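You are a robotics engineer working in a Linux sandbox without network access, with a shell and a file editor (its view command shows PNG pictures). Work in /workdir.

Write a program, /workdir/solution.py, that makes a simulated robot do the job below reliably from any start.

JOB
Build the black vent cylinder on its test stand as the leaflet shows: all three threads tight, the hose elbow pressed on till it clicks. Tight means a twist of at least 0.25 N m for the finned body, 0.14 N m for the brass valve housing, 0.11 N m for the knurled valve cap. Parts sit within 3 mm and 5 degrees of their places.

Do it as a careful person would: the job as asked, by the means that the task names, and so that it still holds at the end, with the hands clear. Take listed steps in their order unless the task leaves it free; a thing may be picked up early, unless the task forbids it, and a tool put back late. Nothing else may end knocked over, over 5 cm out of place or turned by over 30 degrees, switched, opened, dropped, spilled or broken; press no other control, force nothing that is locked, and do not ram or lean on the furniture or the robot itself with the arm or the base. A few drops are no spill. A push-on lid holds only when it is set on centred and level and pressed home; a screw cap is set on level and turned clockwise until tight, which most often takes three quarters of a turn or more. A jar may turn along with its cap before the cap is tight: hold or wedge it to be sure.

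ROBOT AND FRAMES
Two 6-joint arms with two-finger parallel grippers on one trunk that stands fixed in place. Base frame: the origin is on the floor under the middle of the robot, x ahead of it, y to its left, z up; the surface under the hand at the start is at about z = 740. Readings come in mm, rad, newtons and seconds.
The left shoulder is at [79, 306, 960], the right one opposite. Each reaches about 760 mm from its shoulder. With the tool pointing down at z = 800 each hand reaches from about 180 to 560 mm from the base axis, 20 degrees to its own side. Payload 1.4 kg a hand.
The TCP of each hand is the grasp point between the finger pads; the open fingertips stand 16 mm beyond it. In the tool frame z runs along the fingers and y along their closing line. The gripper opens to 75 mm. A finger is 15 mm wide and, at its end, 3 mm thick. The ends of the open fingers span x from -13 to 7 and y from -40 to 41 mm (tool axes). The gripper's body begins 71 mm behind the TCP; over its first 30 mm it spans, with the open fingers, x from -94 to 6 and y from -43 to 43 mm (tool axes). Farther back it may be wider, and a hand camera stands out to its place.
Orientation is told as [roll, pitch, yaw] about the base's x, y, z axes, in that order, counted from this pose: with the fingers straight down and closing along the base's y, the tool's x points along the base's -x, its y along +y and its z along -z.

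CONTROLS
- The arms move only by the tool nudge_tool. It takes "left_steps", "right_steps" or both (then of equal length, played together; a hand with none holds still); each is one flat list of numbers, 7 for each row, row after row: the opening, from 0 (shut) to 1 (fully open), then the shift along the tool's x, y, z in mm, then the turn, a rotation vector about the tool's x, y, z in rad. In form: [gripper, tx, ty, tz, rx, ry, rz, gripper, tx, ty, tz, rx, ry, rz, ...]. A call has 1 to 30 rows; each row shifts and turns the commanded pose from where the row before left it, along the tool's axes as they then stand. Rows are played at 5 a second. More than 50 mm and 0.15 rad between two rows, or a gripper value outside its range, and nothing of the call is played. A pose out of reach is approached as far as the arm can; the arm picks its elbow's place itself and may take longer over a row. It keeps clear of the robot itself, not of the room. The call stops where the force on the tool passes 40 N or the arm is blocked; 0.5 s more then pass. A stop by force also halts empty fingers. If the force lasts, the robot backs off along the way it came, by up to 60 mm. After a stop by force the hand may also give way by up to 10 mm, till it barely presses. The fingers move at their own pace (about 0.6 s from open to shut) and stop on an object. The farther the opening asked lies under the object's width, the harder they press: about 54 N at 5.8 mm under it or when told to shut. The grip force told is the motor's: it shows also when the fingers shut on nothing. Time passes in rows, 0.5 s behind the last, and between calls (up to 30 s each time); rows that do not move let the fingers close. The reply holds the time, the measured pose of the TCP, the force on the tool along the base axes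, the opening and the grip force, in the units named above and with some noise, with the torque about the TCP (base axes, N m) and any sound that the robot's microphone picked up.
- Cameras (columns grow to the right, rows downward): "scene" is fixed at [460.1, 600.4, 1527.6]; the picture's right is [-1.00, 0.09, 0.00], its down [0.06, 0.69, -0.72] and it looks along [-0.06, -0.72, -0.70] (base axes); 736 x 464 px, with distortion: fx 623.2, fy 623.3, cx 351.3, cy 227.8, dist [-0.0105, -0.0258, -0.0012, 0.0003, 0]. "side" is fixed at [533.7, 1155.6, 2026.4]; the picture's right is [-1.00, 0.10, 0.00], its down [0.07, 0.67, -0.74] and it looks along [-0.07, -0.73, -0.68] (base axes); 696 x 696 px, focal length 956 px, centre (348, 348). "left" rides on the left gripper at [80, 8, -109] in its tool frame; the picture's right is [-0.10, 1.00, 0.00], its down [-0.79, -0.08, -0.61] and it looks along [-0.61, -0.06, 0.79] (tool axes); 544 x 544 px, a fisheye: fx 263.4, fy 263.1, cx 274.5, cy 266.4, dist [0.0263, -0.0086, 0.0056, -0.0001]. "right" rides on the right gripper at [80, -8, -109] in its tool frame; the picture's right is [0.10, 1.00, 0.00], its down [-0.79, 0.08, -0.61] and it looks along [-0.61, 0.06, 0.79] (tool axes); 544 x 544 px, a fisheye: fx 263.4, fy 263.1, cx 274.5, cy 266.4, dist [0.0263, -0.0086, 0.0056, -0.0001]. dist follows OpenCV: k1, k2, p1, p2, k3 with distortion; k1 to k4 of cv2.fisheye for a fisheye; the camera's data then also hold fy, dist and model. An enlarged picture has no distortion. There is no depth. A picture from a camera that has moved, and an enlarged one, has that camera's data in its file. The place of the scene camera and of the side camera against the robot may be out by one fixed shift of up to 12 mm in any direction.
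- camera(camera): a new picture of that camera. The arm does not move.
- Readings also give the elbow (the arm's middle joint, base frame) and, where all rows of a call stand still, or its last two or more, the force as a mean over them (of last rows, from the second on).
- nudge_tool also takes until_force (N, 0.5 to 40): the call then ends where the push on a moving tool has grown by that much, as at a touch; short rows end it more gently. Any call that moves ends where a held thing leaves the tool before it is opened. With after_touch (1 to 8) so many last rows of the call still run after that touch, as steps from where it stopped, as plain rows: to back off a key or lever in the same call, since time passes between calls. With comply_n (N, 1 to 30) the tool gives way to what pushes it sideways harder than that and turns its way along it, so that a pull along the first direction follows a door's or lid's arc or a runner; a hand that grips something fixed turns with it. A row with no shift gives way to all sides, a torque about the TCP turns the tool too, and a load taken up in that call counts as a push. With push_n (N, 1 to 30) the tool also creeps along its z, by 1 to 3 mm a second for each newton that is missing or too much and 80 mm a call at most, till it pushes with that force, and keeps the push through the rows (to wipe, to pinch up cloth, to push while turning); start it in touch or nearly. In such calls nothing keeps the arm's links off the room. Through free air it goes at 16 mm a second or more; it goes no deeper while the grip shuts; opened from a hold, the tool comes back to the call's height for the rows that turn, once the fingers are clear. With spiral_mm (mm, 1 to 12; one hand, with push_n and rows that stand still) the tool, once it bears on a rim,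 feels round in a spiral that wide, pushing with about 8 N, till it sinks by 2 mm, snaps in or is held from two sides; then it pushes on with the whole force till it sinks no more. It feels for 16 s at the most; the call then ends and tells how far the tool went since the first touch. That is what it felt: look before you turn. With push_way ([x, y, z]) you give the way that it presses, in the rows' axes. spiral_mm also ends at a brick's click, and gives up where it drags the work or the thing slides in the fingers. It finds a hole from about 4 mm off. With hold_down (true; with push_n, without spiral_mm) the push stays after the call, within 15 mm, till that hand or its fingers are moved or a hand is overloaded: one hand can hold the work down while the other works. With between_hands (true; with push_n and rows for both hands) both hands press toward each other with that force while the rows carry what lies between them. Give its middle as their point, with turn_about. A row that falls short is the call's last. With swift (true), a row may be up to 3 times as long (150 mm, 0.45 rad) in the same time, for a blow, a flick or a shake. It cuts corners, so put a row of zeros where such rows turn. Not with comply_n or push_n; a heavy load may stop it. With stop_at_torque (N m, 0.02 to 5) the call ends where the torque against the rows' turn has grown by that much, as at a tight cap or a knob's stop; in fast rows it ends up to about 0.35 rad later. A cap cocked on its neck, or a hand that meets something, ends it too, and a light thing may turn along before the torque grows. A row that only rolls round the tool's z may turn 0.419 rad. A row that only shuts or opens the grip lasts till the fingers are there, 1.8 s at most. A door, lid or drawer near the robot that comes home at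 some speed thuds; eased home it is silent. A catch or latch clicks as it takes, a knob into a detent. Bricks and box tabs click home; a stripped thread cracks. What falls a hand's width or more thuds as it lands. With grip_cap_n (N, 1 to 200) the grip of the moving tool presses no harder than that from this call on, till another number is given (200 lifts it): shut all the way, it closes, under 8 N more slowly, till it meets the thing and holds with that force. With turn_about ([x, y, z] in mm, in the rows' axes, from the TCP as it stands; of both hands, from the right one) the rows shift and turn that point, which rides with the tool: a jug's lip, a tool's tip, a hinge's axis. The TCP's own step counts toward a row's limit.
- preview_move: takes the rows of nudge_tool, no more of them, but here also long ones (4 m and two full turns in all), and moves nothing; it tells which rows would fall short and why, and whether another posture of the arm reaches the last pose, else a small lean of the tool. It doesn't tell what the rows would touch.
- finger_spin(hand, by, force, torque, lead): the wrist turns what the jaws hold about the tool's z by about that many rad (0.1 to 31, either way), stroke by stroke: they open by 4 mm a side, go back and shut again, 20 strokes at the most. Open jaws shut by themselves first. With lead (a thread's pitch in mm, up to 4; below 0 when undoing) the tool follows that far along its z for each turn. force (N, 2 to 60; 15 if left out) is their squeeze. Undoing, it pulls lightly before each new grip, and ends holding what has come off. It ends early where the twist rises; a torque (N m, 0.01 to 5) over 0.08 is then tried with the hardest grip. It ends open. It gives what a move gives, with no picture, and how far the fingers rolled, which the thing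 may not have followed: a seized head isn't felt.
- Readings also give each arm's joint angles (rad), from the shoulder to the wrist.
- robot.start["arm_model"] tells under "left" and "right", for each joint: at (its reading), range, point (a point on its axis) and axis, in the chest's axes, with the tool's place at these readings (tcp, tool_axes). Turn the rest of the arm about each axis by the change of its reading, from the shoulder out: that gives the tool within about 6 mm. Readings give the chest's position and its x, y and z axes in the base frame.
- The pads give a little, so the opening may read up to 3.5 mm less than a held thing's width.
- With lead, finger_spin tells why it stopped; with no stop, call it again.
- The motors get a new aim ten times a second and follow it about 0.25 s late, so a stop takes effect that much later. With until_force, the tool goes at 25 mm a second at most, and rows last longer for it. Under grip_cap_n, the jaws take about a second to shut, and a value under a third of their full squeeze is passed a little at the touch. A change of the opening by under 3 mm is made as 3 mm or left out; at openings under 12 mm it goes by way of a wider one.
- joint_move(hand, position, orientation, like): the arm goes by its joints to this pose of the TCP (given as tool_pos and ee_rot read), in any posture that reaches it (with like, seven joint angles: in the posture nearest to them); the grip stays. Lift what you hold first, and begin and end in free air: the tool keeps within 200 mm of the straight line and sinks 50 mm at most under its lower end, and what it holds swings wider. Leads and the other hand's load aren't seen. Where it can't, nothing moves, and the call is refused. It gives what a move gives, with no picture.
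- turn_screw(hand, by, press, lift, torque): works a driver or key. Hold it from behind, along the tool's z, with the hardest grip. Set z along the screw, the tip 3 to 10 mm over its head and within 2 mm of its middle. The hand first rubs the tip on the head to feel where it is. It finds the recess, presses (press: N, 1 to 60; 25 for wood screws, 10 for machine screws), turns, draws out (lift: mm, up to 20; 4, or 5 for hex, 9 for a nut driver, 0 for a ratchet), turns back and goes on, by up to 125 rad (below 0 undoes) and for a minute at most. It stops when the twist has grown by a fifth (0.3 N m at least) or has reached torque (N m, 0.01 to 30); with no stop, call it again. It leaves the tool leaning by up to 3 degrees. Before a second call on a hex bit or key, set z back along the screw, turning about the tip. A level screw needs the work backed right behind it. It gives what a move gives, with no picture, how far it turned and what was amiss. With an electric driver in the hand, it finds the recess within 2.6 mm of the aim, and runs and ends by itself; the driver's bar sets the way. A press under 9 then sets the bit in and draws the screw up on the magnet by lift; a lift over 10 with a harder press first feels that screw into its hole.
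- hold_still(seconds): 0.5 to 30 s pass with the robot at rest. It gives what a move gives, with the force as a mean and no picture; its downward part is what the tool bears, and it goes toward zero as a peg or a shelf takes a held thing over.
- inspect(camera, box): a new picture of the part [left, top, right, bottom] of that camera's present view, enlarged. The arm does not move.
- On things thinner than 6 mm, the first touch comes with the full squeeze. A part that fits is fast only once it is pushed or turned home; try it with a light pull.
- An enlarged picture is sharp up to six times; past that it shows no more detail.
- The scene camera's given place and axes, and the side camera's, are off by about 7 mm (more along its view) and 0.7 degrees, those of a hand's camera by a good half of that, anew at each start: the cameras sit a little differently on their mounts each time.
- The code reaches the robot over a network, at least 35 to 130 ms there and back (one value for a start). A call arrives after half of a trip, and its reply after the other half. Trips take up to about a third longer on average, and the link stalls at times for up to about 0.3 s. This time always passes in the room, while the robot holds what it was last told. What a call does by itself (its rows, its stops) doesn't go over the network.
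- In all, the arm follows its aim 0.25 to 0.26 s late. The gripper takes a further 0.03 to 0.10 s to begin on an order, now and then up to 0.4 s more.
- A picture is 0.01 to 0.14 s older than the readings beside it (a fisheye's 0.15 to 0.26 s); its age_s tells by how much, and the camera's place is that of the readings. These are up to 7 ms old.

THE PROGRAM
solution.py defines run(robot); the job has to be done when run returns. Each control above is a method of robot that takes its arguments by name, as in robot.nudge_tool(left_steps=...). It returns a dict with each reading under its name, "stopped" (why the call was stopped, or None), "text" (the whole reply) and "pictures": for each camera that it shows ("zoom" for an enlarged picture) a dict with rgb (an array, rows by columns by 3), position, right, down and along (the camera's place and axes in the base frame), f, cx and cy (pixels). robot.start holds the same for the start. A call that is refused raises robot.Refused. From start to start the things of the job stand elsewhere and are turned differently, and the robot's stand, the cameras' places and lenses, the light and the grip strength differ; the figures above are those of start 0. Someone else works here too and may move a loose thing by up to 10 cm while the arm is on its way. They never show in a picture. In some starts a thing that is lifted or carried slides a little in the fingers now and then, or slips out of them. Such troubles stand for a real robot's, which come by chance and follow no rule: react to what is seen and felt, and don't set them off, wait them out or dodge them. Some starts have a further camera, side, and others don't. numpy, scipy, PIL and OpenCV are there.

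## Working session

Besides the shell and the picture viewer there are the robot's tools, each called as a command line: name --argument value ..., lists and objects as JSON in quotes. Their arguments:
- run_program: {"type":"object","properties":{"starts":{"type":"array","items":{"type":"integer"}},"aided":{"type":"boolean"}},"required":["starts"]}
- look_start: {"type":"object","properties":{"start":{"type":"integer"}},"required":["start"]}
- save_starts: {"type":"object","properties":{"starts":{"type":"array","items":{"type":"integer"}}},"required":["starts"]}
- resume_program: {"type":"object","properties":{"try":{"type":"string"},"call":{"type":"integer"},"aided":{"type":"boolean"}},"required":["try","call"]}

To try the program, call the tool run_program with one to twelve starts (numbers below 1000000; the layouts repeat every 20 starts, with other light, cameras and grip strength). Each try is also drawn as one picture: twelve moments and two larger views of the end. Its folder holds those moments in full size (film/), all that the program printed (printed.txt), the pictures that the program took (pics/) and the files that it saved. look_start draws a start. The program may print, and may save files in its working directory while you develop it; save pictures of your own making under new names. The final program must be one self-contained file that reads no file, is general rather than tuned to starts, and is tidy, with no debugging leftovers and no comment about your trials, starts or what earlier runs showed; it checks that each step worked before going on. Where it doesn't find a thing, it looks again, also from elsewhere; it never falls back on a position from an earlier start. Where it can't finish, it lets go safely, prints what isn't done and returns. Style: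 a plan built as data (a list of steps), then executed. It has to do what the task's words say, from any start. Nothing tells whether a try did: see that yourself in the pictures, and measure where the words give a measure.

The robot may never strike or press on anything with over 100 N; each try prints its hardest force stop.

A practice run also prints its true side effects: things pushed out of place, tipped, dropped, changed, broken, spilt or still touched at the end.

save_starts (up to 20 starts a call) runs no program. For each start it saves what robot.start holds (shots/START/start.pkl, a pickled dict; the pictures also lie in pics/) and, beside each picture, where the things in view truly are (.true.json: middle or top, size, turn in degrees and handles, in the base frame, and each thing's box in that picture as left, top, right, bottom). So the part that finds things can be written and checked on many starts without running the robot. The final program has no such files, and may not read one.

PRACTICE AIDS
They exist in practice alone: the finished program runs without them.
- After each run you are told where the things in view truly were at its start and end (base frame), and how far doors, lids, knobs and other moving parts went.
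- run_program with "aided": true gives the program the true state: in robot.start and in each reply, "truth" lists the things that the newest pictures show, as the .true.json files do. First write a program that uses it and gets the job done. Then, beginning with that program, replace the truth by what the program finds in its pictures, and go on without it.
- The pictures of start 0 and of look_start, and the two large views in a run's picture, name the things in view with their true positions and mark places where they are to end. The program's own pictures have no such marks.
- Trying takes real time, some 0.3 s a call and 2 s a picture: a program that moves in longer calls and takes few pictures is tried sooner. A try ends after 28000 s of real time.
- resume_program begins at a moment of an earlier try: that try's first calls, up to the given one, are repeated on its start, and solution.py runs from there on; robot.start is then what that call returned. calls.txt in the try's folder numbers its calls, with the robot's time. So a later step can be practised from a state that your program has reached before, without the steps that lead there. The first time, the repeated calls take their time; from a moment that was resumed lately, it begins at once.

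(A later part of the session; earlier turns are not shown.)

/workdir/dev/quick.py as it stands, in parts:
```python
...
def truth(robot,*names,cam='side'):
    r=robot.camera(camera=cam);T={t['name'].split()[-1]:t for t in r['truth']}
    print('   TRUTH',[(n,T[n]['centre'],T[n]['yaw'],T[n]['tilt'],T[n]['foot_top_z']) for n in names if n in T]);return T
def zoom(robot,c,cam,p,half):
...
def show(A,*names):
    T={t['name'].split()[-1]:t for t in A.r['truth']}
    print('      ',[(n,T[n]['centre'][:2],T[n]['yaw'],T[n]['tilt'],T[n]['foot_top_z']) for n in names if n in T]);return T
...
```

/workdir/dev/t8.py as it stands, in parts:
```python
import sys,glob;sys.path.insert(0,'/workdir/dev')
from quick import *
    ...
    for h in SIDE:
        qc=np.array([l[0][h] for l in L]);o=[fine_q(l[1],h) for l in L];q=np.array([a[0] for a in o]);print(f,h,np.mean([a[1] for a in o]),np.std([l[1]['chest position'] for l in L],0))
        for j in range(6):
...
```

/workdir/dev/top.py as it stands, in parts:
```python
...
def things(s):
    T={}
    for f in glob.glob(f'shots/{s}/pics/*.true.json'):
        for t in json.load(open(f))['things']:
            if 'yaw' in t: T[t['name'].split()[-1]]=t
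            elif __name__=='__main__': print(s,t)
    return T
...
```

View /workdir/tmp/a.png

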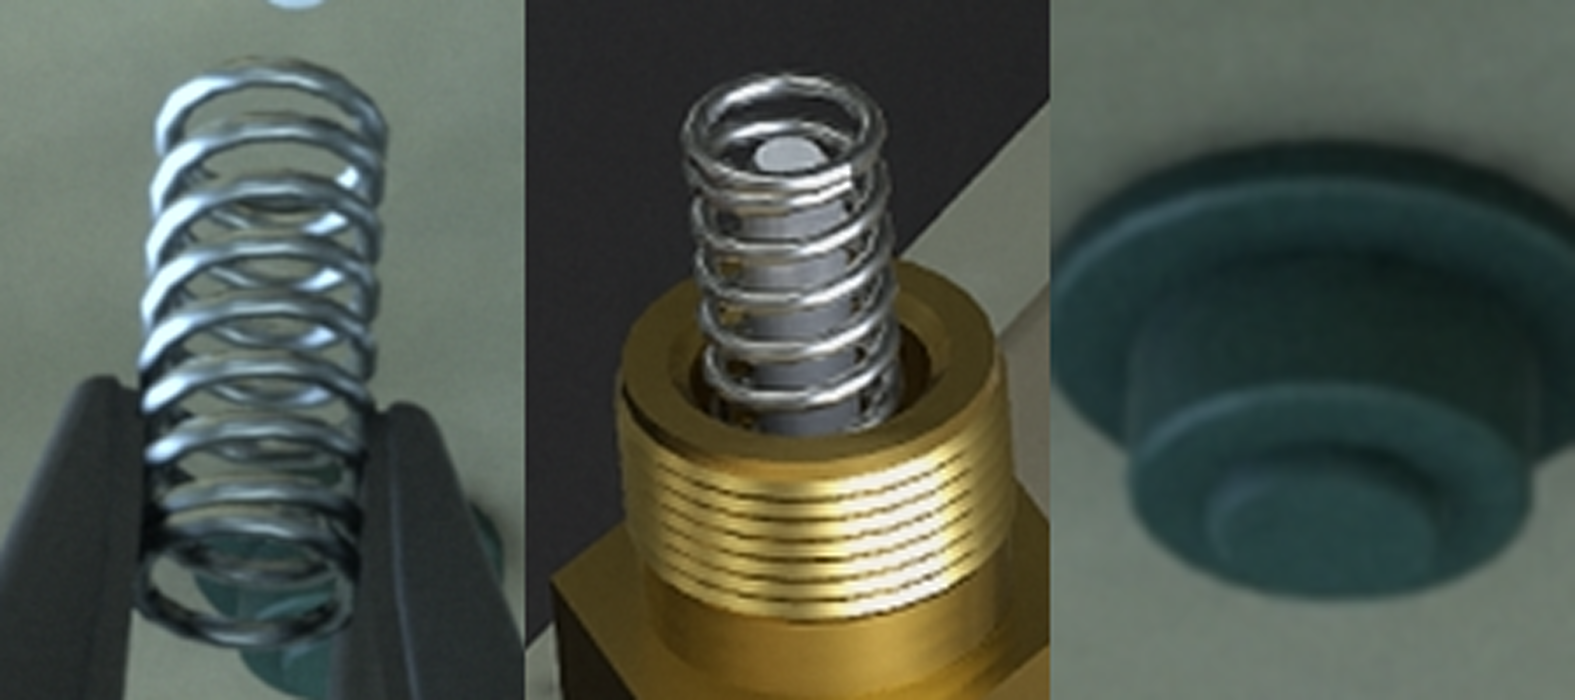

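```bash
mkdir -p /workdir/src; cd /workdir; cat > src/p1_geometry.py <<'E'
"""Builds the black vent cylinder on its test stand; PLAN, at the end, lists the steps.

Edge models of the parts are fitted to the pictures. One Kalman filter turns those sightings into the places of
the parts, the cameras and the hands. Lengths are in mm, angles in rad, forces in N and torques in N m.
"""
import copy
import itertools
from dataclasses import dataclass

import cv2
import numpy as np
from scipy.linalg import block_diag
from scipy.sparse.csgraph import dijkstra
from scipy.spatial import ConvexHull
from scipy.spatial.transform import Rotation


class Trouble(Exception):
    """A step did not work out."""


# ---------------------------------------------------------------------------------------------------- geometry

TABLE = 740.
TURN = 2 * np.pi
UP = np.array([0., 0., 1.])
FLAT = np.array([1., 1., 0.])


def rot(vector):
    return Rotation.from_rotvec(vector).as_matrix()


def rotvec(matrix):
    return Rotation.from_matrix(matrix).as_rotvec()


def unit(v):
    return v / np.linalg.norm(v, axis=-1, keepdims=True)


def heading(angle):
    return np.array([np.cos(angle), np.sin(angle), 0.])


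def bearing(v):
    return np.arctan2(v[1], v[0])


def wrap(angle, period=TURN):
    return (angle + period / 2) % period - period / 2


def pose(p=(0, 0, 0), R=np.eye(3)):
    T = np.eye(4)
    T[:3, :3], T[:3, 3] = R, p
    return T


def spun(T, angle):
    """T turned about its own z."""
    return T @ pose(R=rot(UP * angle))


def inv(T):
    return pose(-T[:3, :3].T @ T[:3, 3], T[:3, :3].T)


def apply(T, points):
    return np.asarray(points, float) @ T[:3, :3].T + T[:3, 3]


def moved(T, twist):
    """T shifted by twist[:3] and turned about its own origin by twist[3:]."""
    return pose(T[:3, 3] + twist[:3], rot(twist[3:]) @ T[:3, :3])


def twist_to(A, B):
    return np.r_[B[:3, 3] - A[:3, 3], rotvec(B[:3, :3] @ A[:3, :3].T)]


def swung(T, centre, angle):
    """T turned about the upright line through centre."""
    return pose(centre, rot(UP * angle)) @ pose(-centre) @ T


class Block:
    """An upright box with rounded corners in the frame T, as an obstacle."""

    def __init__(self, T, height, radius=0., half=(0., 0.)):
        self.T, self.height, self.radius, self.half = T, height, radius, half

    def distance(self, points):
        p = (points - self.T[:3, 3]) @ self.T[:3, :3]
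        x, y = np.abs(p[..., 0]) - self.half[0], np.abs(p[..., 1]) - self.half[1]
        side = np.hypot(np.maximum(x, 0), np.maximum(y, 0)) - self.radius
        over = np.abs(p[..., 2] - self.height / 2) - self.height / 2
        return np.hypot(np.maximum(side, 0), np.maximum(over, 0)) + np.minimum(np.maximum(side, over), 0)


E
cat > src/p2_parts.py <<'E'
# ------------------------------------------------------------------------------------------------- part models

class Shape:
    """Points along a thing's edges, and the convex solids that hide them."""

    def __init__(self, step):
        self.step = step
        self.points, self.tangents = np.zeros((0, 3)), np.zeros((0, 3))
        self.cones, self.wires, self.solids = [], [], []

    def edge(self, points, tangents):
        self.points, self.tangents = np.vstack([self.points, points]), np.vstack([self.tangents, tangents])
        return self

    def line(self, a, b):
        span = np.subtract(b, a, dtype=float)
        n = max(round(np.linalg.norm(span) / self.step), 1)
        return self.edge(a + (np.arange(n)[:, None] + .5) / n * span, np.tile(unit(span), (n, 1)))

    def ring(self, radius, z, T=np.eye(4)):
        a = np.linspace(0, TURN, max(round(TURN * radius / self.step), 8), endpoint=False)
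        outward = np.c_[np.cos(a), np.sin(a), 0 * a]
        return self.edge(apply(T, radius * outward + z * UP), np.cross(UP, outward) @ T[:3, :3].T)

    def solid(self, corners):
        self.solids.append(np.unique(ConvexHull(corners).equations.round(4), axis=0))
        return self

    def core(self, profile, T=np.eye(4)):
        return self.solid(apply(T, [r * heading(k * TURN / 20) + z * UP for r, z in profile for k in range(20)]))

    def flanks(self, profile, T=np.eye(4)):
        for (r0, z0), (r1, z1) in zip(profile, profile[1:]):
            n = round(1.5 * np.hypot(z1 - z0, r1 - r0) / self.step)
            if n:
                u = (np.arange(n) + .5) / n
                self.cones.append((T, r0 + u * (r1 - r0), z0 + u * (z1 - z0), *unit(np.array([z1 - z0, r0 - r1]))))
        return self

    def lathe(self, profile, rings=None, T=np.eye(4)):
        """A convex body of revolution from (radius, z) pairs; rings tells which pairs show as edges."""
        for i in range(len(profile)) if rings is None else rings:
            self.ring(*profile[i], T)
        return self.flanks(profile, T).core(profile, T)

    def prism(self, corners, z0, z1, top_only=False):
        for a, b in zip(corners, np.roll(corners, -1, 0)):
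            self.line([*a, z1], [*b, z1])
            if not top_only:
                self.line([*a, z0], [*b, z0]).line([*a, z0], [*a, z1])
        return self.solid([(*a, z) for a in corners for z in (z0, z1)])

    def coil(self, radius, wire, turns, heights):
        t = np.arange(0, turns[-1], 2 * self.step / (TURN * radius))
        line = np.c_[radius * np.cos(TURN * t), radius * np.sin(TURN * t), np.interp(t, turns, heights)]
        self.wires.append((line, unit(np.gradient(line, axis=0)), wire))
        return self

    def hides(self, eye, points, grow=-.1):
        hidden = np.zeros(len(points), bool)
        for planes in self.solids:
            rate = (eye - points) @ planes[:, :3].T + 1e-9
            t = (grow - planes[:, 3] - points @ planes[:, :3].T) / rate
            hidden |= np.where(rate < 0, t, 0).max(1) < np.where(rate > 0, t, 1).min(1)
        return hidden

    def contour(self, eye):
        """The points and tangents of all edges and silhouettes that show from eye."""
        points, tangents = [self.points], [self.tangents]
        for T, r, z, nr, nz in self.cones:
            e = apply(inv(T), eye)
            c = (nr * r[0] + nz * (z[0] - e[2])) / (nr * np.hypot(e[0], e[1]) + 1e-9)
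            for side in (1, -1) if abs(c) < .98 else ():
                outward = heading(bearing(e) + side * np.arccos(c))
                points.append(apply(T, r[:, None] * outward + z[:, None] * UP))
                tangents.append(np.tile(T[:3, :3] @ (nr * UP - nz * outward), (len(r), 1)))
        for line, along, wire in self.wires:
            across = wire * unit(np.cross(along, eye - line))
            points += [line + across, line - across]
            tangents += [along, along]
        points, tangents = np.vstack(points), np.vstack(tangents)
        shown = ~self.hides(eye, points)
        return points[shown], tangents[shown]


def rectangle(x0, x1, y0, y1):
    return np.array([(x0, y0), (x1, y0), (x1, y1), (x0, y1)])


def body_shape():
    shape = Shape(2).lathe([(26.75, 0), (26.75, 13)], [0]).lathe([(17, 110), (17, 123)], [1]).ring(7.27, 123)
    for k in range(12):
        shape.prism(rectangle(18, 28.8, -1.8, 1.8) @ rot(UP * k * TURN / 12)[:2, :2], 13, 108, top_only=True)
    return shape.flanks([(28.5, 13), (28.5, 108)]).core([(22, 13), (22, 105)])


def hand_shape(opening):
    shape = Shape(1)
    for side in (1, -1):
        tip, middle, root = ([(x, side * (opening / 2 + y), z) for x in (back, 7) for y in (0, thickness)]
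                             for back, thickness, z in ((-8, 2, 16), (-25, 8, -12), (-80, 32, -66)))
        shape.solid(tip + middle).solid(middle + root)
    shape.solid(list(itertools.product((-94, 6), (-48, 48), (-66, -96))))
    return shape.solid(list(itertools.product((-76, -12), (-32, 32), (-96, -240))))


SHEET = pose((0, -96, 0), rot([-.48, 0, 0]))
BARB = pose((0, 0, 16.66), rot([0, TURN / 4, 0]))


def leaflet_shape():
    shape = Shape(10)
    corners = apply(SHEET, [(-210, 0, 0), (210, 0, 0), (210, 0, 297), (-210, 0, 297)])
    for a, b in zip(corners, np.roll(corners, -1, 0)):
        shape.line(a, b)
    return shape


@dataclass
class Kind:
    """What is known of a thing beforehand. Its origin is the middle of its foot and z is its axis."""
    shape: Shape
    height: float
    radius: float
    colour: str = ""
    half: tuple = (0, 0)
    period: float = 0        # the turn after which it looks the same again; 0 if round
    pinch: float = 0         # the height at which the fingertips take it
    width: float = 0         # its width there
    squeeze: float = 30
    weight: float = 0


KINDS = {
    "stand": Kind(Shape(2.5).prism(rectangle(-59.7, 59.7, -49.7, 49.7), 1.9, 17)
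                  .lathe([(19.45, 17), (19.45, 56), (17, 60)]).ring(16.2, 60),
                  60, 19.5, "plain", half=(60, 50), period=TURN / 2, pinch=42, width=39, squeeze=200),
    "board": Kind(Shape(4).prism(rectangle(-80, 80, -55, 55), 0, 16), 26, 0, "green", half=(80, 55), period=TURN / 2),
    "leaflet": Kind(leaflet_shape(), 265, 0, half=(210, 96), period=TURN),
    "body": Kind(body_shape(), 123, 29, "black", period=TURN / 12, pinch=92, width=57.5, squeeze=200, weight=4.4),
    "sleeve": Kind(Shape(2).lathe([(26.75, 0), (26.75, 58)]).lathe([(12, 58), (12, 71), (11, 72)], [0, 2]).ring(5, 72),
                   72, 27, "black", pinch=42, width=53.5, squeeze=200, weight=1.5),
    "washer": Kind(Shape(1.5).lathe([(26.5, 0), (26.5, 4)]).ring(12.55, 4), 4, 26.5, "red", pinch=4, width=53,
                   squeeze=15),
    "housing": Kind(Shape(1).lathe([(6, 0), (6, 9.6)], [0])
                    .prism([13.9 * heading((k + .5) * TURN / 6)[:2] for k in range(6)], 9.6, 23.6)
                    .core([(8.7, 23.6), (8.7, 26.6)]).lathe([(9.7, 26.6), (9.7, 37), (9.1, 37.8)], [2]).ring(6.9, 37.8),
                    37.8, 13.9, "brass", period=TURN / 6, pinch=22, width=26, weight=.7),
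    "cap": Kind(Shape(1).lathe([(12.97, 0), (12.97, 22.5), (11.5, 24)]).lathe([(4, 24), (4, 32.8), (2.8, 34)])
                .ring(2, 34), 34, 13, "brass", pinch=16, width=26, weight=.5),
    "elbow": Kind(Shape(.8).lathe([(8, 0), (8, 21), (6, 23)]).lathe([(4.1, 8), (4.1, 20), (3.1, 24)], [2], BARB),
                  23, 8, "blue", period=TURN, pinch=15, width=16),
    "poppet": Kind(Shape(.7).lathe([(5.42, 0), (5.42, 5.2)]).lathe([(2.5, 5.2), (2.5, 25), (1.6, 26.1)], [0, 2]),
                   26, 5.5, "plain", pinch=22, width=5, squeeze=20),
    "spring": Kind(Shape(.7).coil(4.4, .5, (0, .75, 7.25, 8), (.5, 1.3, 21.2, 22)).core([(3.7, 2), (3.7, 20.5)]),
                   22.5, 5, "plain", period=TURN, pinch=19, width=9.8, squeeze=15),
}


E
cat > src/p3_vision.py <<'E'
# ------------------------------------------------------------------------------------------------------ vision

class View:
    """A picture, its lens and the frame of the camera that took it."""

    def __init__(self, picture, camera):
        self.camera = camera
        self.rgb = np.asarray(picture["rgb"])
        self.size = np.array(self.rgb.shape[1::-1])
        self.focal = np.array([picture["f"], picture.get("fy", picture["f"])])
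        self.centre = np.array([picture["cx"], picture["cy"]]) - .5
        self.fisheye = picture.get("model") == "fisheye"
        self.dist = picture.get("dist")
        self.cache = {}

    def project(self, points):
        """Pixels of points given in the camera's frame."""
        k = self.dist
        if self.fisheye:
            r = np.hypot(points[..., 0], points[..., 1]) + 1e-9
            angle = np.arctan2(r, points[..., 2])
            xy = points[..., :2] * (angle * np.polyval([*k[3::-1], 1], angle ** 2) / r)[..., None]
        else:
            xy = points[..., :2] / np.maximum(points[..., 2:], 1e-3)
            if k is not None:
                r2 = np.minimum((xy ** 2).sum(-1, keepdims=True), 1.2)
                skew = np.array([k[3], k[2]])
                xy = xy * (np.polyval([k[4], k[1], k[0], 1], r2) + 2 * (xy @ skew)[..., None]) + r2 * skew
        return xy * self.focal + self.centre

    def slopes(self, points):
        """How the pixels of points change as the points shift: (..., 2, 3)."""
        here = self.project(points)
        return np.stack([(self.project(points + step) - here) / .01 for step in .01 * np.eye(3)], -1)

    def inside(self, pixels, margin=3):
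        inside = np.all((pixels > margin) & (pixels < self.size - 1 - margin), -1)
        if self.fisheye:
            inside &= np.linalg.norm(pixels - self.centre, axis=-1) < 1.1 * self.focal[0] - margin
        return inside

    def shrunk(self, factor):
        """The same view with pixels about factor times as large."""
        level = round(2 * np.log2(max(factor, 1)))
        if level and ("shrunk", level) not in self.cache:
            small = self.cache["shrunk", level] = copy.copy(self)
            small.size, small.cache = np.ceil(self.size / 2 ** (level / 2)).astype(int), {}
            small.rgb = cv2.resize(self.rgb, tuple(map(int, small.size)), interpolation=cv2.INTER_AREA)
            scale = small.size / self.size
            small.focal, small.centre = self.focal * scale, (self.centre + .5) * scale - .5
        return self.cache.get(("shrunk", level), self)

    def smooth(self, sigma):
        if sigma not in self.cache:
            self.cache[sigma] = cv2.GaussianBlur(16 * np.sqrt(self.rgb.astype(np.float32) + 10), (0, 0), sigma)
        return self.cache[sigma]

    def sample(self, pixels, sigma):
        """Smoothed colours at a two-dimensional array of pixels."""
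        return cv2.remap(self.smooth(sigma), pixels.astype(np.float32), None, cv2.INTER_LINEAR,
                         borderMode=cv2.BORDER_REPLICATE)

    def directions(self):
        """The direction of the edge at each pixel, as a doubled angle weighted by its clearness."""
        if "directions" not in self.cache:
            gx, gy = (cv2.Scharr(self.smooth(.8), -1, *order) / 32 for order in ((1, 0), (0, 1)))
            xx, yy, xy = (gx * gx).sum(2), (gy * gy).sum(2), (gx * gy).sum(2)
            norm = .6 * (xx + yy + cv2.GaussianBlur(xx + yy, (0, 0), 2)) + 8
            self.cache["directions"] = np.dstack([(xx - yy) / norm, 2 * xy / norm])
        return self.cache["directions"]

    def match(self, pixels, normals, reach):
        """How well a contour lies on the picture's edges at each shift of up to reach pixels."""
        spots = np.round(pixels).astype(int)
        corner = spots.min(0)
        spots -= corner
        width, height = spots.max(0) + 1
        template = np.zeros((height, width, 2), np.float32)
        nx, ny = normals.T
        np.add.at(template, (spots[:, 1], spots[:, 0]), np.c_[nx * nx - ny * ny, 2 * nx * ny])
        crop = cv2.warpAffine(self.directions(), np.c_[np.eye(2), reach - corner],
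                              (int(width + 2 * reach), int(height + 2 * reach)), flags=cv2.INTER_NEAREST)
        return cv2.matchTemplate(crop, template, cv2.TM_CCORR) / len(spots)

    def seek_edges(self, pixels, normals, reach):
        """For each contour point: how far along its normal the likeliest edge lies, and how clear that is."""
        offsets = np.arange(-2 * reach - 2, 2 * reach + 3) / 2
        line = pixels[:, None] + offsets[:, None] * normals[:, None]
        left, middle, right = (self.sample(line + side * normals[:, None, ::-1] * [1, -1], .7) for side in (-1, 0, 1))
        mean = (left + middle + right) / 3
        across = np.linalg.norm(mean[:, 2:] - mean[:, :-2], axis=2)
        along = np.linalg.norm(left - right, axis=2)[:, 2:-2]
        contrast = across[:, 1:-1]
        peak = (contrast >= across[:, 2:]) & (contrast > across[:, :-2])
        clearness = peak * contrast ** 2 / (contrast ** 2 + 6 + along ** 2)
        best = np.argmax(clearness * contrast ** .3 * np.exp(-1.5 * (offsets[2:-2] / reach) ** 2), 1)
        rows = np.arange(len(pixels))
        a, b, c = (across[rows, best + k] for k in range(3))
        fraction = np.clip(.5 * (a - c) / np.minimum(a - 2 * b + c, -1e-6), -.5, .5)
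        return offsets[best + 2] + fraction / 2, clearness[rows, best]

    def trace(self, shape, M, screens=()):
        """The contour of a shape at the pose M in the camera's frame: points, pixels, normals, share in sight."""
        points, tangents = shape.contour(inv(M)[:3, 3])
        points = apply(M, points)
        pixels = self.project(points)
        shown = self.inside(pixels)
        for screen, from_camera, grow in screens:
            shown &= ~screen.hides(from_camera[:3, 3], apply(from_camera, points), grow)
        along = unit(self.project(points + .05 * tangents @ M[:3, :3].T) - pixels + 1e-12)
        return points[shown], pixels[shown], along[shown, ::-1] * [-1, 1], shown.mean()


def has_colour(view, kind, M):
    """Whether the picture has the kind's colour where a thing at the pose M in the camera's frame would show."""
    if not kind.colour:
        return True
    radius = max(.7 * kind.radius, .8 * kind.half[1])
    probes = [radius * heading(k * TURN / 12) + .4 * kind.height * UP for k in range(12)]
    red, green, blue = np.median(view.sample(view.project(apply(M, probes))[None], .7)[0], 0) ** 2 / 256
    return {"red": red > 1.3 * green and red > 1.4 * blue,
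            "brass": red > 1.3 * blue and green > 1.2 * blue,
            "blue": blue > 1.3 * red,
            "green": green > 1.05 * red,
            "black": green < 130,
            "plain": blue < 1.7 * red and red < 2 * blue}[kind.colour]


@dataclass
class Sighting:
    """A fitted model: its twist from the expected pose (camera axes), and what the edges tell about that twist."""
    quality: float = 0
    share: float = 0
    twist: np.ndarray = None
    information: np.ndarray = None
    evidence: np.ndarray = None


def edge_slopes(view, points, normals, origin):
    """How far each contour point moves along its normal as the thing shifts and turns about origin."""
    gradient = np.einsum("ni,nij->nj", normals, view.slopes(points))
    return np.c_[gradient, np.cross(points - origin, gradient)]


def search(view, shape, M, spread, spins, screens):
    """The spin and twist at which a model best matches within its spread, and how coarse that match is."""
    points, _, normals, _ = view.trace(shape, M, screens)
    middle = points.mean(0)
    shift = edge_slopes(view, np.array([middle, middle]), np.eye(2), M[:3, 3])
    scatter = shift @ spread @ shift.T + .1 * np.eye(2)
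    gain = spread @ shift.T @ np.linalg.inv(scatter)
    slopes = edge_slopes(view, points, normals, M[:3, 3])
    blur = np.sqrt(np.mean(slopes @ (spread - gain @ shift @ spread) * slopes) * 6)
    coarse = view.shrunk(min(blur / 2, 4))
    scale = view.focal[0] / coarse.focal[0]
    reach = int(min(2 * np.sqrt(scatter.diagonal().max()), 250) / scale) + 2
    shifts = scale * np.dstack(np.meshgrid(*2 * [np.arange(-reach, reach + 1)]))
    penalty = .02 * (shifts @ np.linalg.inv(scatter + 2 * np.eye(2)) * shifts).sum(2)
    found = [(-1, 0, np.zeros(6))]
    for spin in spins:
        _, pixels, normals, _ = coarse.trace(shape, spun(M, spin), screens)
        if len(pixels):
            scores = coarse.match(pixels, normals, reach) - penalty
            found.append((scores.max(), spin, gain @ shifts.reshape(-1, 2)[scores.argmax()]))
    return (*max(found, key=lambda entry: entry[0])[1:], scale)


def refine(view, shape, M, spread, twist, scale, screens):
    """Pulls a model onto the picture's edges, from coarse to fine."""
    prior = np.linalg.inv(spread)
    for factor, reach in ((scale, 4), (scale, 3), (scale ** .5, 3), (1, 3), (1, 2), (1, 2)):
        level, now = view.shrunk(factor), moved(M, twist)
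        points, pixels, normals, share = level.trace(shape, now, screens)
        if len(points) < 12:
            return Sighting()
        gaps, clearness = level.seek_edges(pixels, normals, reach)
        slopes = edge_slopes(level, points, normals, now[:3, 3])
        for _ in range(5):
            weights = clearness / (1 + (4 * gaps / reach) ** 2) ** 1.5
            weighted = slopes.T * weights
            step = np.linalg.solve(weighted @ slopes + prior, weighted @ gaps - prior @ twist)
            twist, gaps = twist + step, gaps - slopes @ step
    pixel_error = np.hypot(.3, .15 * view.focal[0] / M[2, 3])
    trust = 20 * share / len(points) / pixel_error ** 2
    information = trust * weighted @ slopes
    return Sighting(np.mean(clearness * np.exp(-gaps ** 2 / 2)), share, twist, information,
                    information @ twist + trust * weighted @ gaps)


def scan(view, kind, spots, postures, span):
    """Likely poses (score, pose) of a thing that rests in one of the postures within span of one of the spots."""
    camera = view.camera.pose()
    to_camera, found = inv(camera), []
    for spot in spots:
        middle = apply(to_camera, spot + UP * kind.height / 2)
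        density = view.focal[0] / np.linalg.norm(middle)
        if middle[2] < 50 or not view.inside(view.project(middle), -.5 * span * density):
            continue
        level = view.shrunk(.9 * density * kind.shape.step)
        slide = level.slopes(middle) @ to_camera[:3, :2]
        reach = int(span * np.abs(slide).sum(1).max()) + 1
        shifts = np.dstack(np.meshgrid(*2 * [np.arange(-reach, reach + 1)]))
        within = np.abs(shifts @ np.linalg.inv(slide).T).max(2) <= 1.1 * span
        for posture in postures:
            T = pose(spot) @ posture
            _, pixels, normals, _ = level.trace(kind.shape, to_camera @ T, margin=-reach)
            if len(pixels) < 12:
                continue
            scores = level.match(pixels, normals, reach) * within
            aim, offset = level.project(middle) + shifts.reshape(-1, 2)[scores.argmax()], np.zeros(2)
            for _ in range(3):
                offset += np.linalg.solve(slide, aim - level.project(middle + to_camera[:3, :2] @ offset))
            T[:2, 3] += offset
            if scores.max() > .15 and has_colour(view, kind, to_camera @ T):
                found.append((scores.max(), T))
    return found


E
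python3 - <<'E'
import re
s=open('/workdir/src/p3_vision.py').read()
s=s.replace("def trace(self, shape, M, screens=()):","def trace(self, shape, M, screens=(), margin=3):").replace("shown = self.inside(pixels)\n","shown = self.inside(pixels, margin)\n")
s=s.replace("_, pixels, normals, _ = level.trace(kind.shape, to_camera @ T, margin=-reach)","_, pixels, normals, share = level.trace(kind.shape, to_camera @ T, margin=-reach)").replace("level.match(pixels, normals, reach) * within","level.match(pixels, normals, reach) * within * share")
open('/workdir/src/p3_vision.py','w').write(s)
E
cat > dev/build.sh <<'E'
cd /workdir; cat src/p*.py > dev/main.py
E
sh dev/build.sh
cat > dev/t9.py <<'E'
import sys,pickle,time;sys.path.insert(0,'/workdir/dev')
from main import *
class Cam:
    def __init__(s,p):
        u,_,vt=np.linalg.svd(np.array([p['right'],p['down'],p['along']]).T);s.T=pose(p['position'],u@vt)
    def pose(s): return s.T
def true_pose(t):
    R=rot(UP*np.radians(t['yaw']));p=np.array([*t['centre'][:2],t['foot_top_z'][0]])
    return pose(p-R@[8,0,0]*t['name'].endswith('elbow'),R)
def grid(x0,x1,y0,y1,d): return [np.array([x,y,TABLE]) for x in np.arange(x0+d/2,x1,d) for y in np.arange(y0+d/2,y1,d)]
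if __name__=='__main__':
 names=sys.argv[1].split(',') if len(sys.argv)>1 else list(KINDS)
 print('    ',''.join('%-14s'%n for n in names))
 for s in range(20,30):
  D=pickle.load(open(f'runs/011_start{s}/tiles.pkl','rb'));T={t['name'].split()[-1]:t for t in D['truth']}
  for cam in ('scene','side'):
    c=Cam(D[cam]);whole=[View(D[cam],c)];tiles=[View(p,c) for p in D['tiles'][cam]];o='';t0=time.time()
    for n in names:
        k=KINDS[n];yaws={'stand':np.arange(18)*TURN/36,'board':np.arange(18)*TURN/36,'leaflet':np.arange(-2.8,-.3,.12),'housing':np.arange(3)*TURN/18,'elbow':np.arange(12)*TURN/12,'spring':np.arange(3)*TURN/3}.get(n,[0])
        ps=[spun(pose(UP*22*(n=='washer')),y) for y in yaws];sp=grid(620,980,-600,600,120) if n=='leaflet' else grid(180,780,-660,660,120)
        F=sorted([f for v in (whole if k.shape.step>1 else tiles) for f in scan(v,k,sp,ps,60)],key=lambda f:-f[0]);G=[]
        for f in F:
            if all(np.linalg.norm(f[1][:3,3]-g[1][:3,3])>20+k.half[1]*.5 for g in G): G.append(f)
        if n not in T: o+='%-14s'%('? %.2f'%(G[0][0] if G else 0));continue
        ok=[np.linalg.norm(g[1][:2,3]-true_pose(T[n])[:2,3])<40+k.half[1]*.3 for g in G]
        o+='%-14s'%('%s %.2f/%.2f'%(ok.index(True) if any(ok) else '-',G[ok.index(True)][0] if any(ok) else 0,G[ok.index(False)][0] if not all(ok) else 0))
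    print(s,cam[:2],o,'%.1f'%(time.time()-t0),len(tiles))
E
python3 dev/t9.py
```

```text
Still running in the background as job /tmp/bash_jobs.1000/f8ca331599cf (pid 2961).
```

```bash
cd /workdir; cat /tmp/bash_jobs.1000/f8ca331599cf/stdout; top -bn1 | head -12; kill -- -$(cat /tmp/bash_jobs.1000/f8ca331599cf/pid); nproc; cat /sys/fs/cgroup/cpu.max; sed -i 's/for s in range(20,30):/for s in eval(sys.argv[2]) if len(sys.argv)>2 else range(20,30):/' dev/t9.py; timeout 200 python3 -m cProfile -s tottime dev/t9.py stand,elbow,body [20] | head -30
```

```text
top - 05:27:06 up  1:22,  0 users,  load average: 1.00, 0.89, 0.50
Tasks: 83 total, 2 running, 81 sleep, 0 d-sleep, 0 stopped, 0 zombie
%Cpu(s): 48.8 us,  2.4 sy,  0.0 ni, 39.0 id,  0.0 wa,  0.0 hi,  0.0 si,  9.8 st 
MiB Mem :   3984.7 total,   3020.9 free,    793.5 used,    391.4 buff/cache     
MiB Swap:      0.0 total,      0.0 free,      0.0 used.   3191.2 avail Mem 

  PID USER      PR  NI    VIRT    RES    SHR S  %CPU  %MEM     TIME+ COMMAND
 2972 agent     20   0  986460 524344  54020 R  94.0  12.9   9:28.11 python3.13
  676 root      20   0       0      0      0 I   4.9   0.0   0:14.67 kdamond.0
    1 root      10 -10   65456  13240   9988 S   0.0   0.3   0:20.91 process_a+
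    2 root      20   0       0      0      0 S   0.0   0.0   0:00.00 kthreadd
    3 root      20   0       0      0      0 S   0.0   0.0   0:00.00 pool_work+
2
     stand         elbow         body          
20 sc 0 0.55/0.38   0 0.80/0.43   0 0.65/0.37    17.6 16
20 si 0 0.51/0.34   0 0.85/0.38   0 0.62/0.24    20.8 15
         3631696 function calls (3616720 primitive calls) in 39.296 seconds

   Ordered by: internal time

   ncalls  tottime  percall  cumtime  percall filename:lineno(function)
     5802   22.634    0.004   22.634    0.004 {matchTemplate}
    77356    2.545    0.000    2.545    0.000 {method 'reduce' of 'numpy.ufunc' objects}
     5802    1.527    0.000    1.527    0.000 {warpAffine}
     5802    1.386    0.000    2.289    0.000 main.py:159(hides)
       35    1.121    0.032   38.373    1.096 main.py:449(scan)
     5802    1.018    0.000    4.791    0.001 main.py:167(contour)
    42162    0.585    0.000    0.721    0.000 main.py:275(project)
     5802    0.543    0.000   26.909    0.005 main.py:331(match)
     5802    0.386    0.000    0.386    0.000 {method 'at' of 'numpy.ufunc' objects}
    66841    0.371    0.000    0.411    0.000 main.py:69(apply)
    17406    0.331    0.000    0.740    0.000 _linalg.py:382(solve)
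    11638    0.319    0.000    0.440    0.000 _index_tricks_impl.py:344(__getitem__)
     5802    0.312    0.000    6.326    0.001 main.py:361(trace)
    35938    0.294    0.000    0.493    0.000 _shape_base_impl.py:1211(tile)
     3341    0.290    0.000    1.510    0.000 main.py:373(has_colour)
    76782    0.258    0.000    0.327    0.000 main.py:42(heading)
     3445    0.178    0.000    0.323    0.000 main.py:312(smooth)
    25715    0.171    0.000    0.302    0.000 main.py:65(inv)
    38114    0.165    0.000    0.212    0.000 _twodim_base_impl.py:176(eye)
      137    0.163    0.001    0.163    0.001 {GaussianBlur}
     7727    0.163    0.000    0.331    0.000 main.py:295(inside)
     9143    0.162    0.000    0.305    0.000 _methods.py:117(_mean)cat: /sys/fs/cgroup/cpu.max: No such file or directory
```

```bash
cd /workdir; ls . src dev runs; cat dev/build.sh; cat src/p1_geometry.py
```

```text
.:
dev
pics
runs
shots
solution.py
src
start0
tmp

dev:
__pycache__
build.sh
dims.py
kin.py
last.sh
leaf.py
main.py
mont.py
offcal.py
quick.py
rect.py
shapes.py
t1.py
t2.py
t3.py
t4.py
t5.py
t6.py
t7.py
t8.py
t9.py
top.py
vis.py

runs:
002_start0
003_start0
004_start0
004_start7
004_start9
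005_start7
006_start7
007_start7
008_start7
009_start7
010_start7
011_start20
011_start21
011_start22
011_start23
011_start24
011_start25
011_start26
011_start27
011_start28
011_start29
012_start7
013_start7
014_start7
015_start7
016_start7
017_start7
018_start7
019_start7
020_start7
021_start7
022_start7
023_start1
023_start10
023_start5

src:
p1_geometry.py
p2_parts.py
p3_vision.py
cd /workdir; cat src/p*.py > dev/main.py
"""Builds the black vent cylinder on its test stand; PLAN, at the end, lists the steps.

Edge models of the parts are fitted to the pictures. One Kalman filter turns those sightings into the places of
the parts, the cameras and the hands. Lengths are in mm, angles in rad, forces in N and torques in N m.
"""
import copy
import itertools
from dataclasses import dataclass

import cv2
import numpy as np
from scipy.linalg import block_diag
from scipy.sparse.csgraph import dijkstra
from scipy.spatial import ConvexHull
from scipy.spatial.transform import Rotation


class Trouble(Exception):
    """A step did not work out."""


# ---------------------------------------------------------------------------------------------------- geometry

TABLE = 740.
TURN = 2 * np.pi
UP = np.array([0., 0., 1.])
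FLAT = np.array([1., 1., 0.])


def rot(vector):
    return Rotation.from_rotvec(vector).as_matrix()


def rotvec(matrix):
    return Rotation.from_matrix(matrix).as_rotvec()


def unit(v):
    return v / np.linalg.norm(v, axis=-1, keepdims=True)


def heading(angle):
    return np.array([np.cos(angle), np.sin(angle), 0.])


def bearing(v):
    return np.arctan2(v[1], v[0])


def wrap(angle, period=TURN):
    return (angle + period / 2) % period - period / 2


def pose(p=(0, 0, 0), R=np.eye(3)):
    T = np.eye(4)
    T[:3, :3], T[:3, 3] = R, p
    return T


def spun(T, angle):
    """T turned about its own z."""
    return T @ pose(R=rot(UP * angle))


def inv(T):
    return pose(-T[:3, :3].T @ T[:3, 3], T[:3, :3].T)


def apply(T, points):
    return np.asarray(points, float) @ T[:3, :3].T + T[:3, 3]


def moved(T, twist):
    """T shifted by twist[:3] and turned about its own origin by twist[3:]."""
    return pose(T[:3, 3] + twist[:3], rot(twist[3:]) @ T[:3, :3])


def twist_to(A, B):
    return np.r_[B[:3, 3] - A[:3, 3], rotvec(B[:3, :3] @ A[:3, :3].T)]


def swung(T, centre, angle):
    """T turned about the upright line through centre."""
    return pose(centre, rot(UP * angle)) @ pose(-centre) @ T


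class Block:
    """An upright box with rounded corners in the frame T, as an obstacle."""

    def __init__(self, T, height, radius=0., half=(0., 0.)):
        self.T, self.height, self.radius, self.half = T, height, radius, half

    def distance(self, points):
        p = (points - self.T[:3, 3]) @ self.T[:3, :3]
        x, y = np.abs(p[..., 0]) - self.half[0], np.abs(p[..., 1]) - self.half[1]
        side = np.hypot(np.maximum(x, 0), np.maximum(y, 0)) - self.radius
        over = np.abs(p[..., 2] - self.height / 2) - self.height / 2
        return np.hypot(np.maximum(side, 0), np.maximum(over, 0)) + np.minimum(np.maximum(side, over), 0)
```

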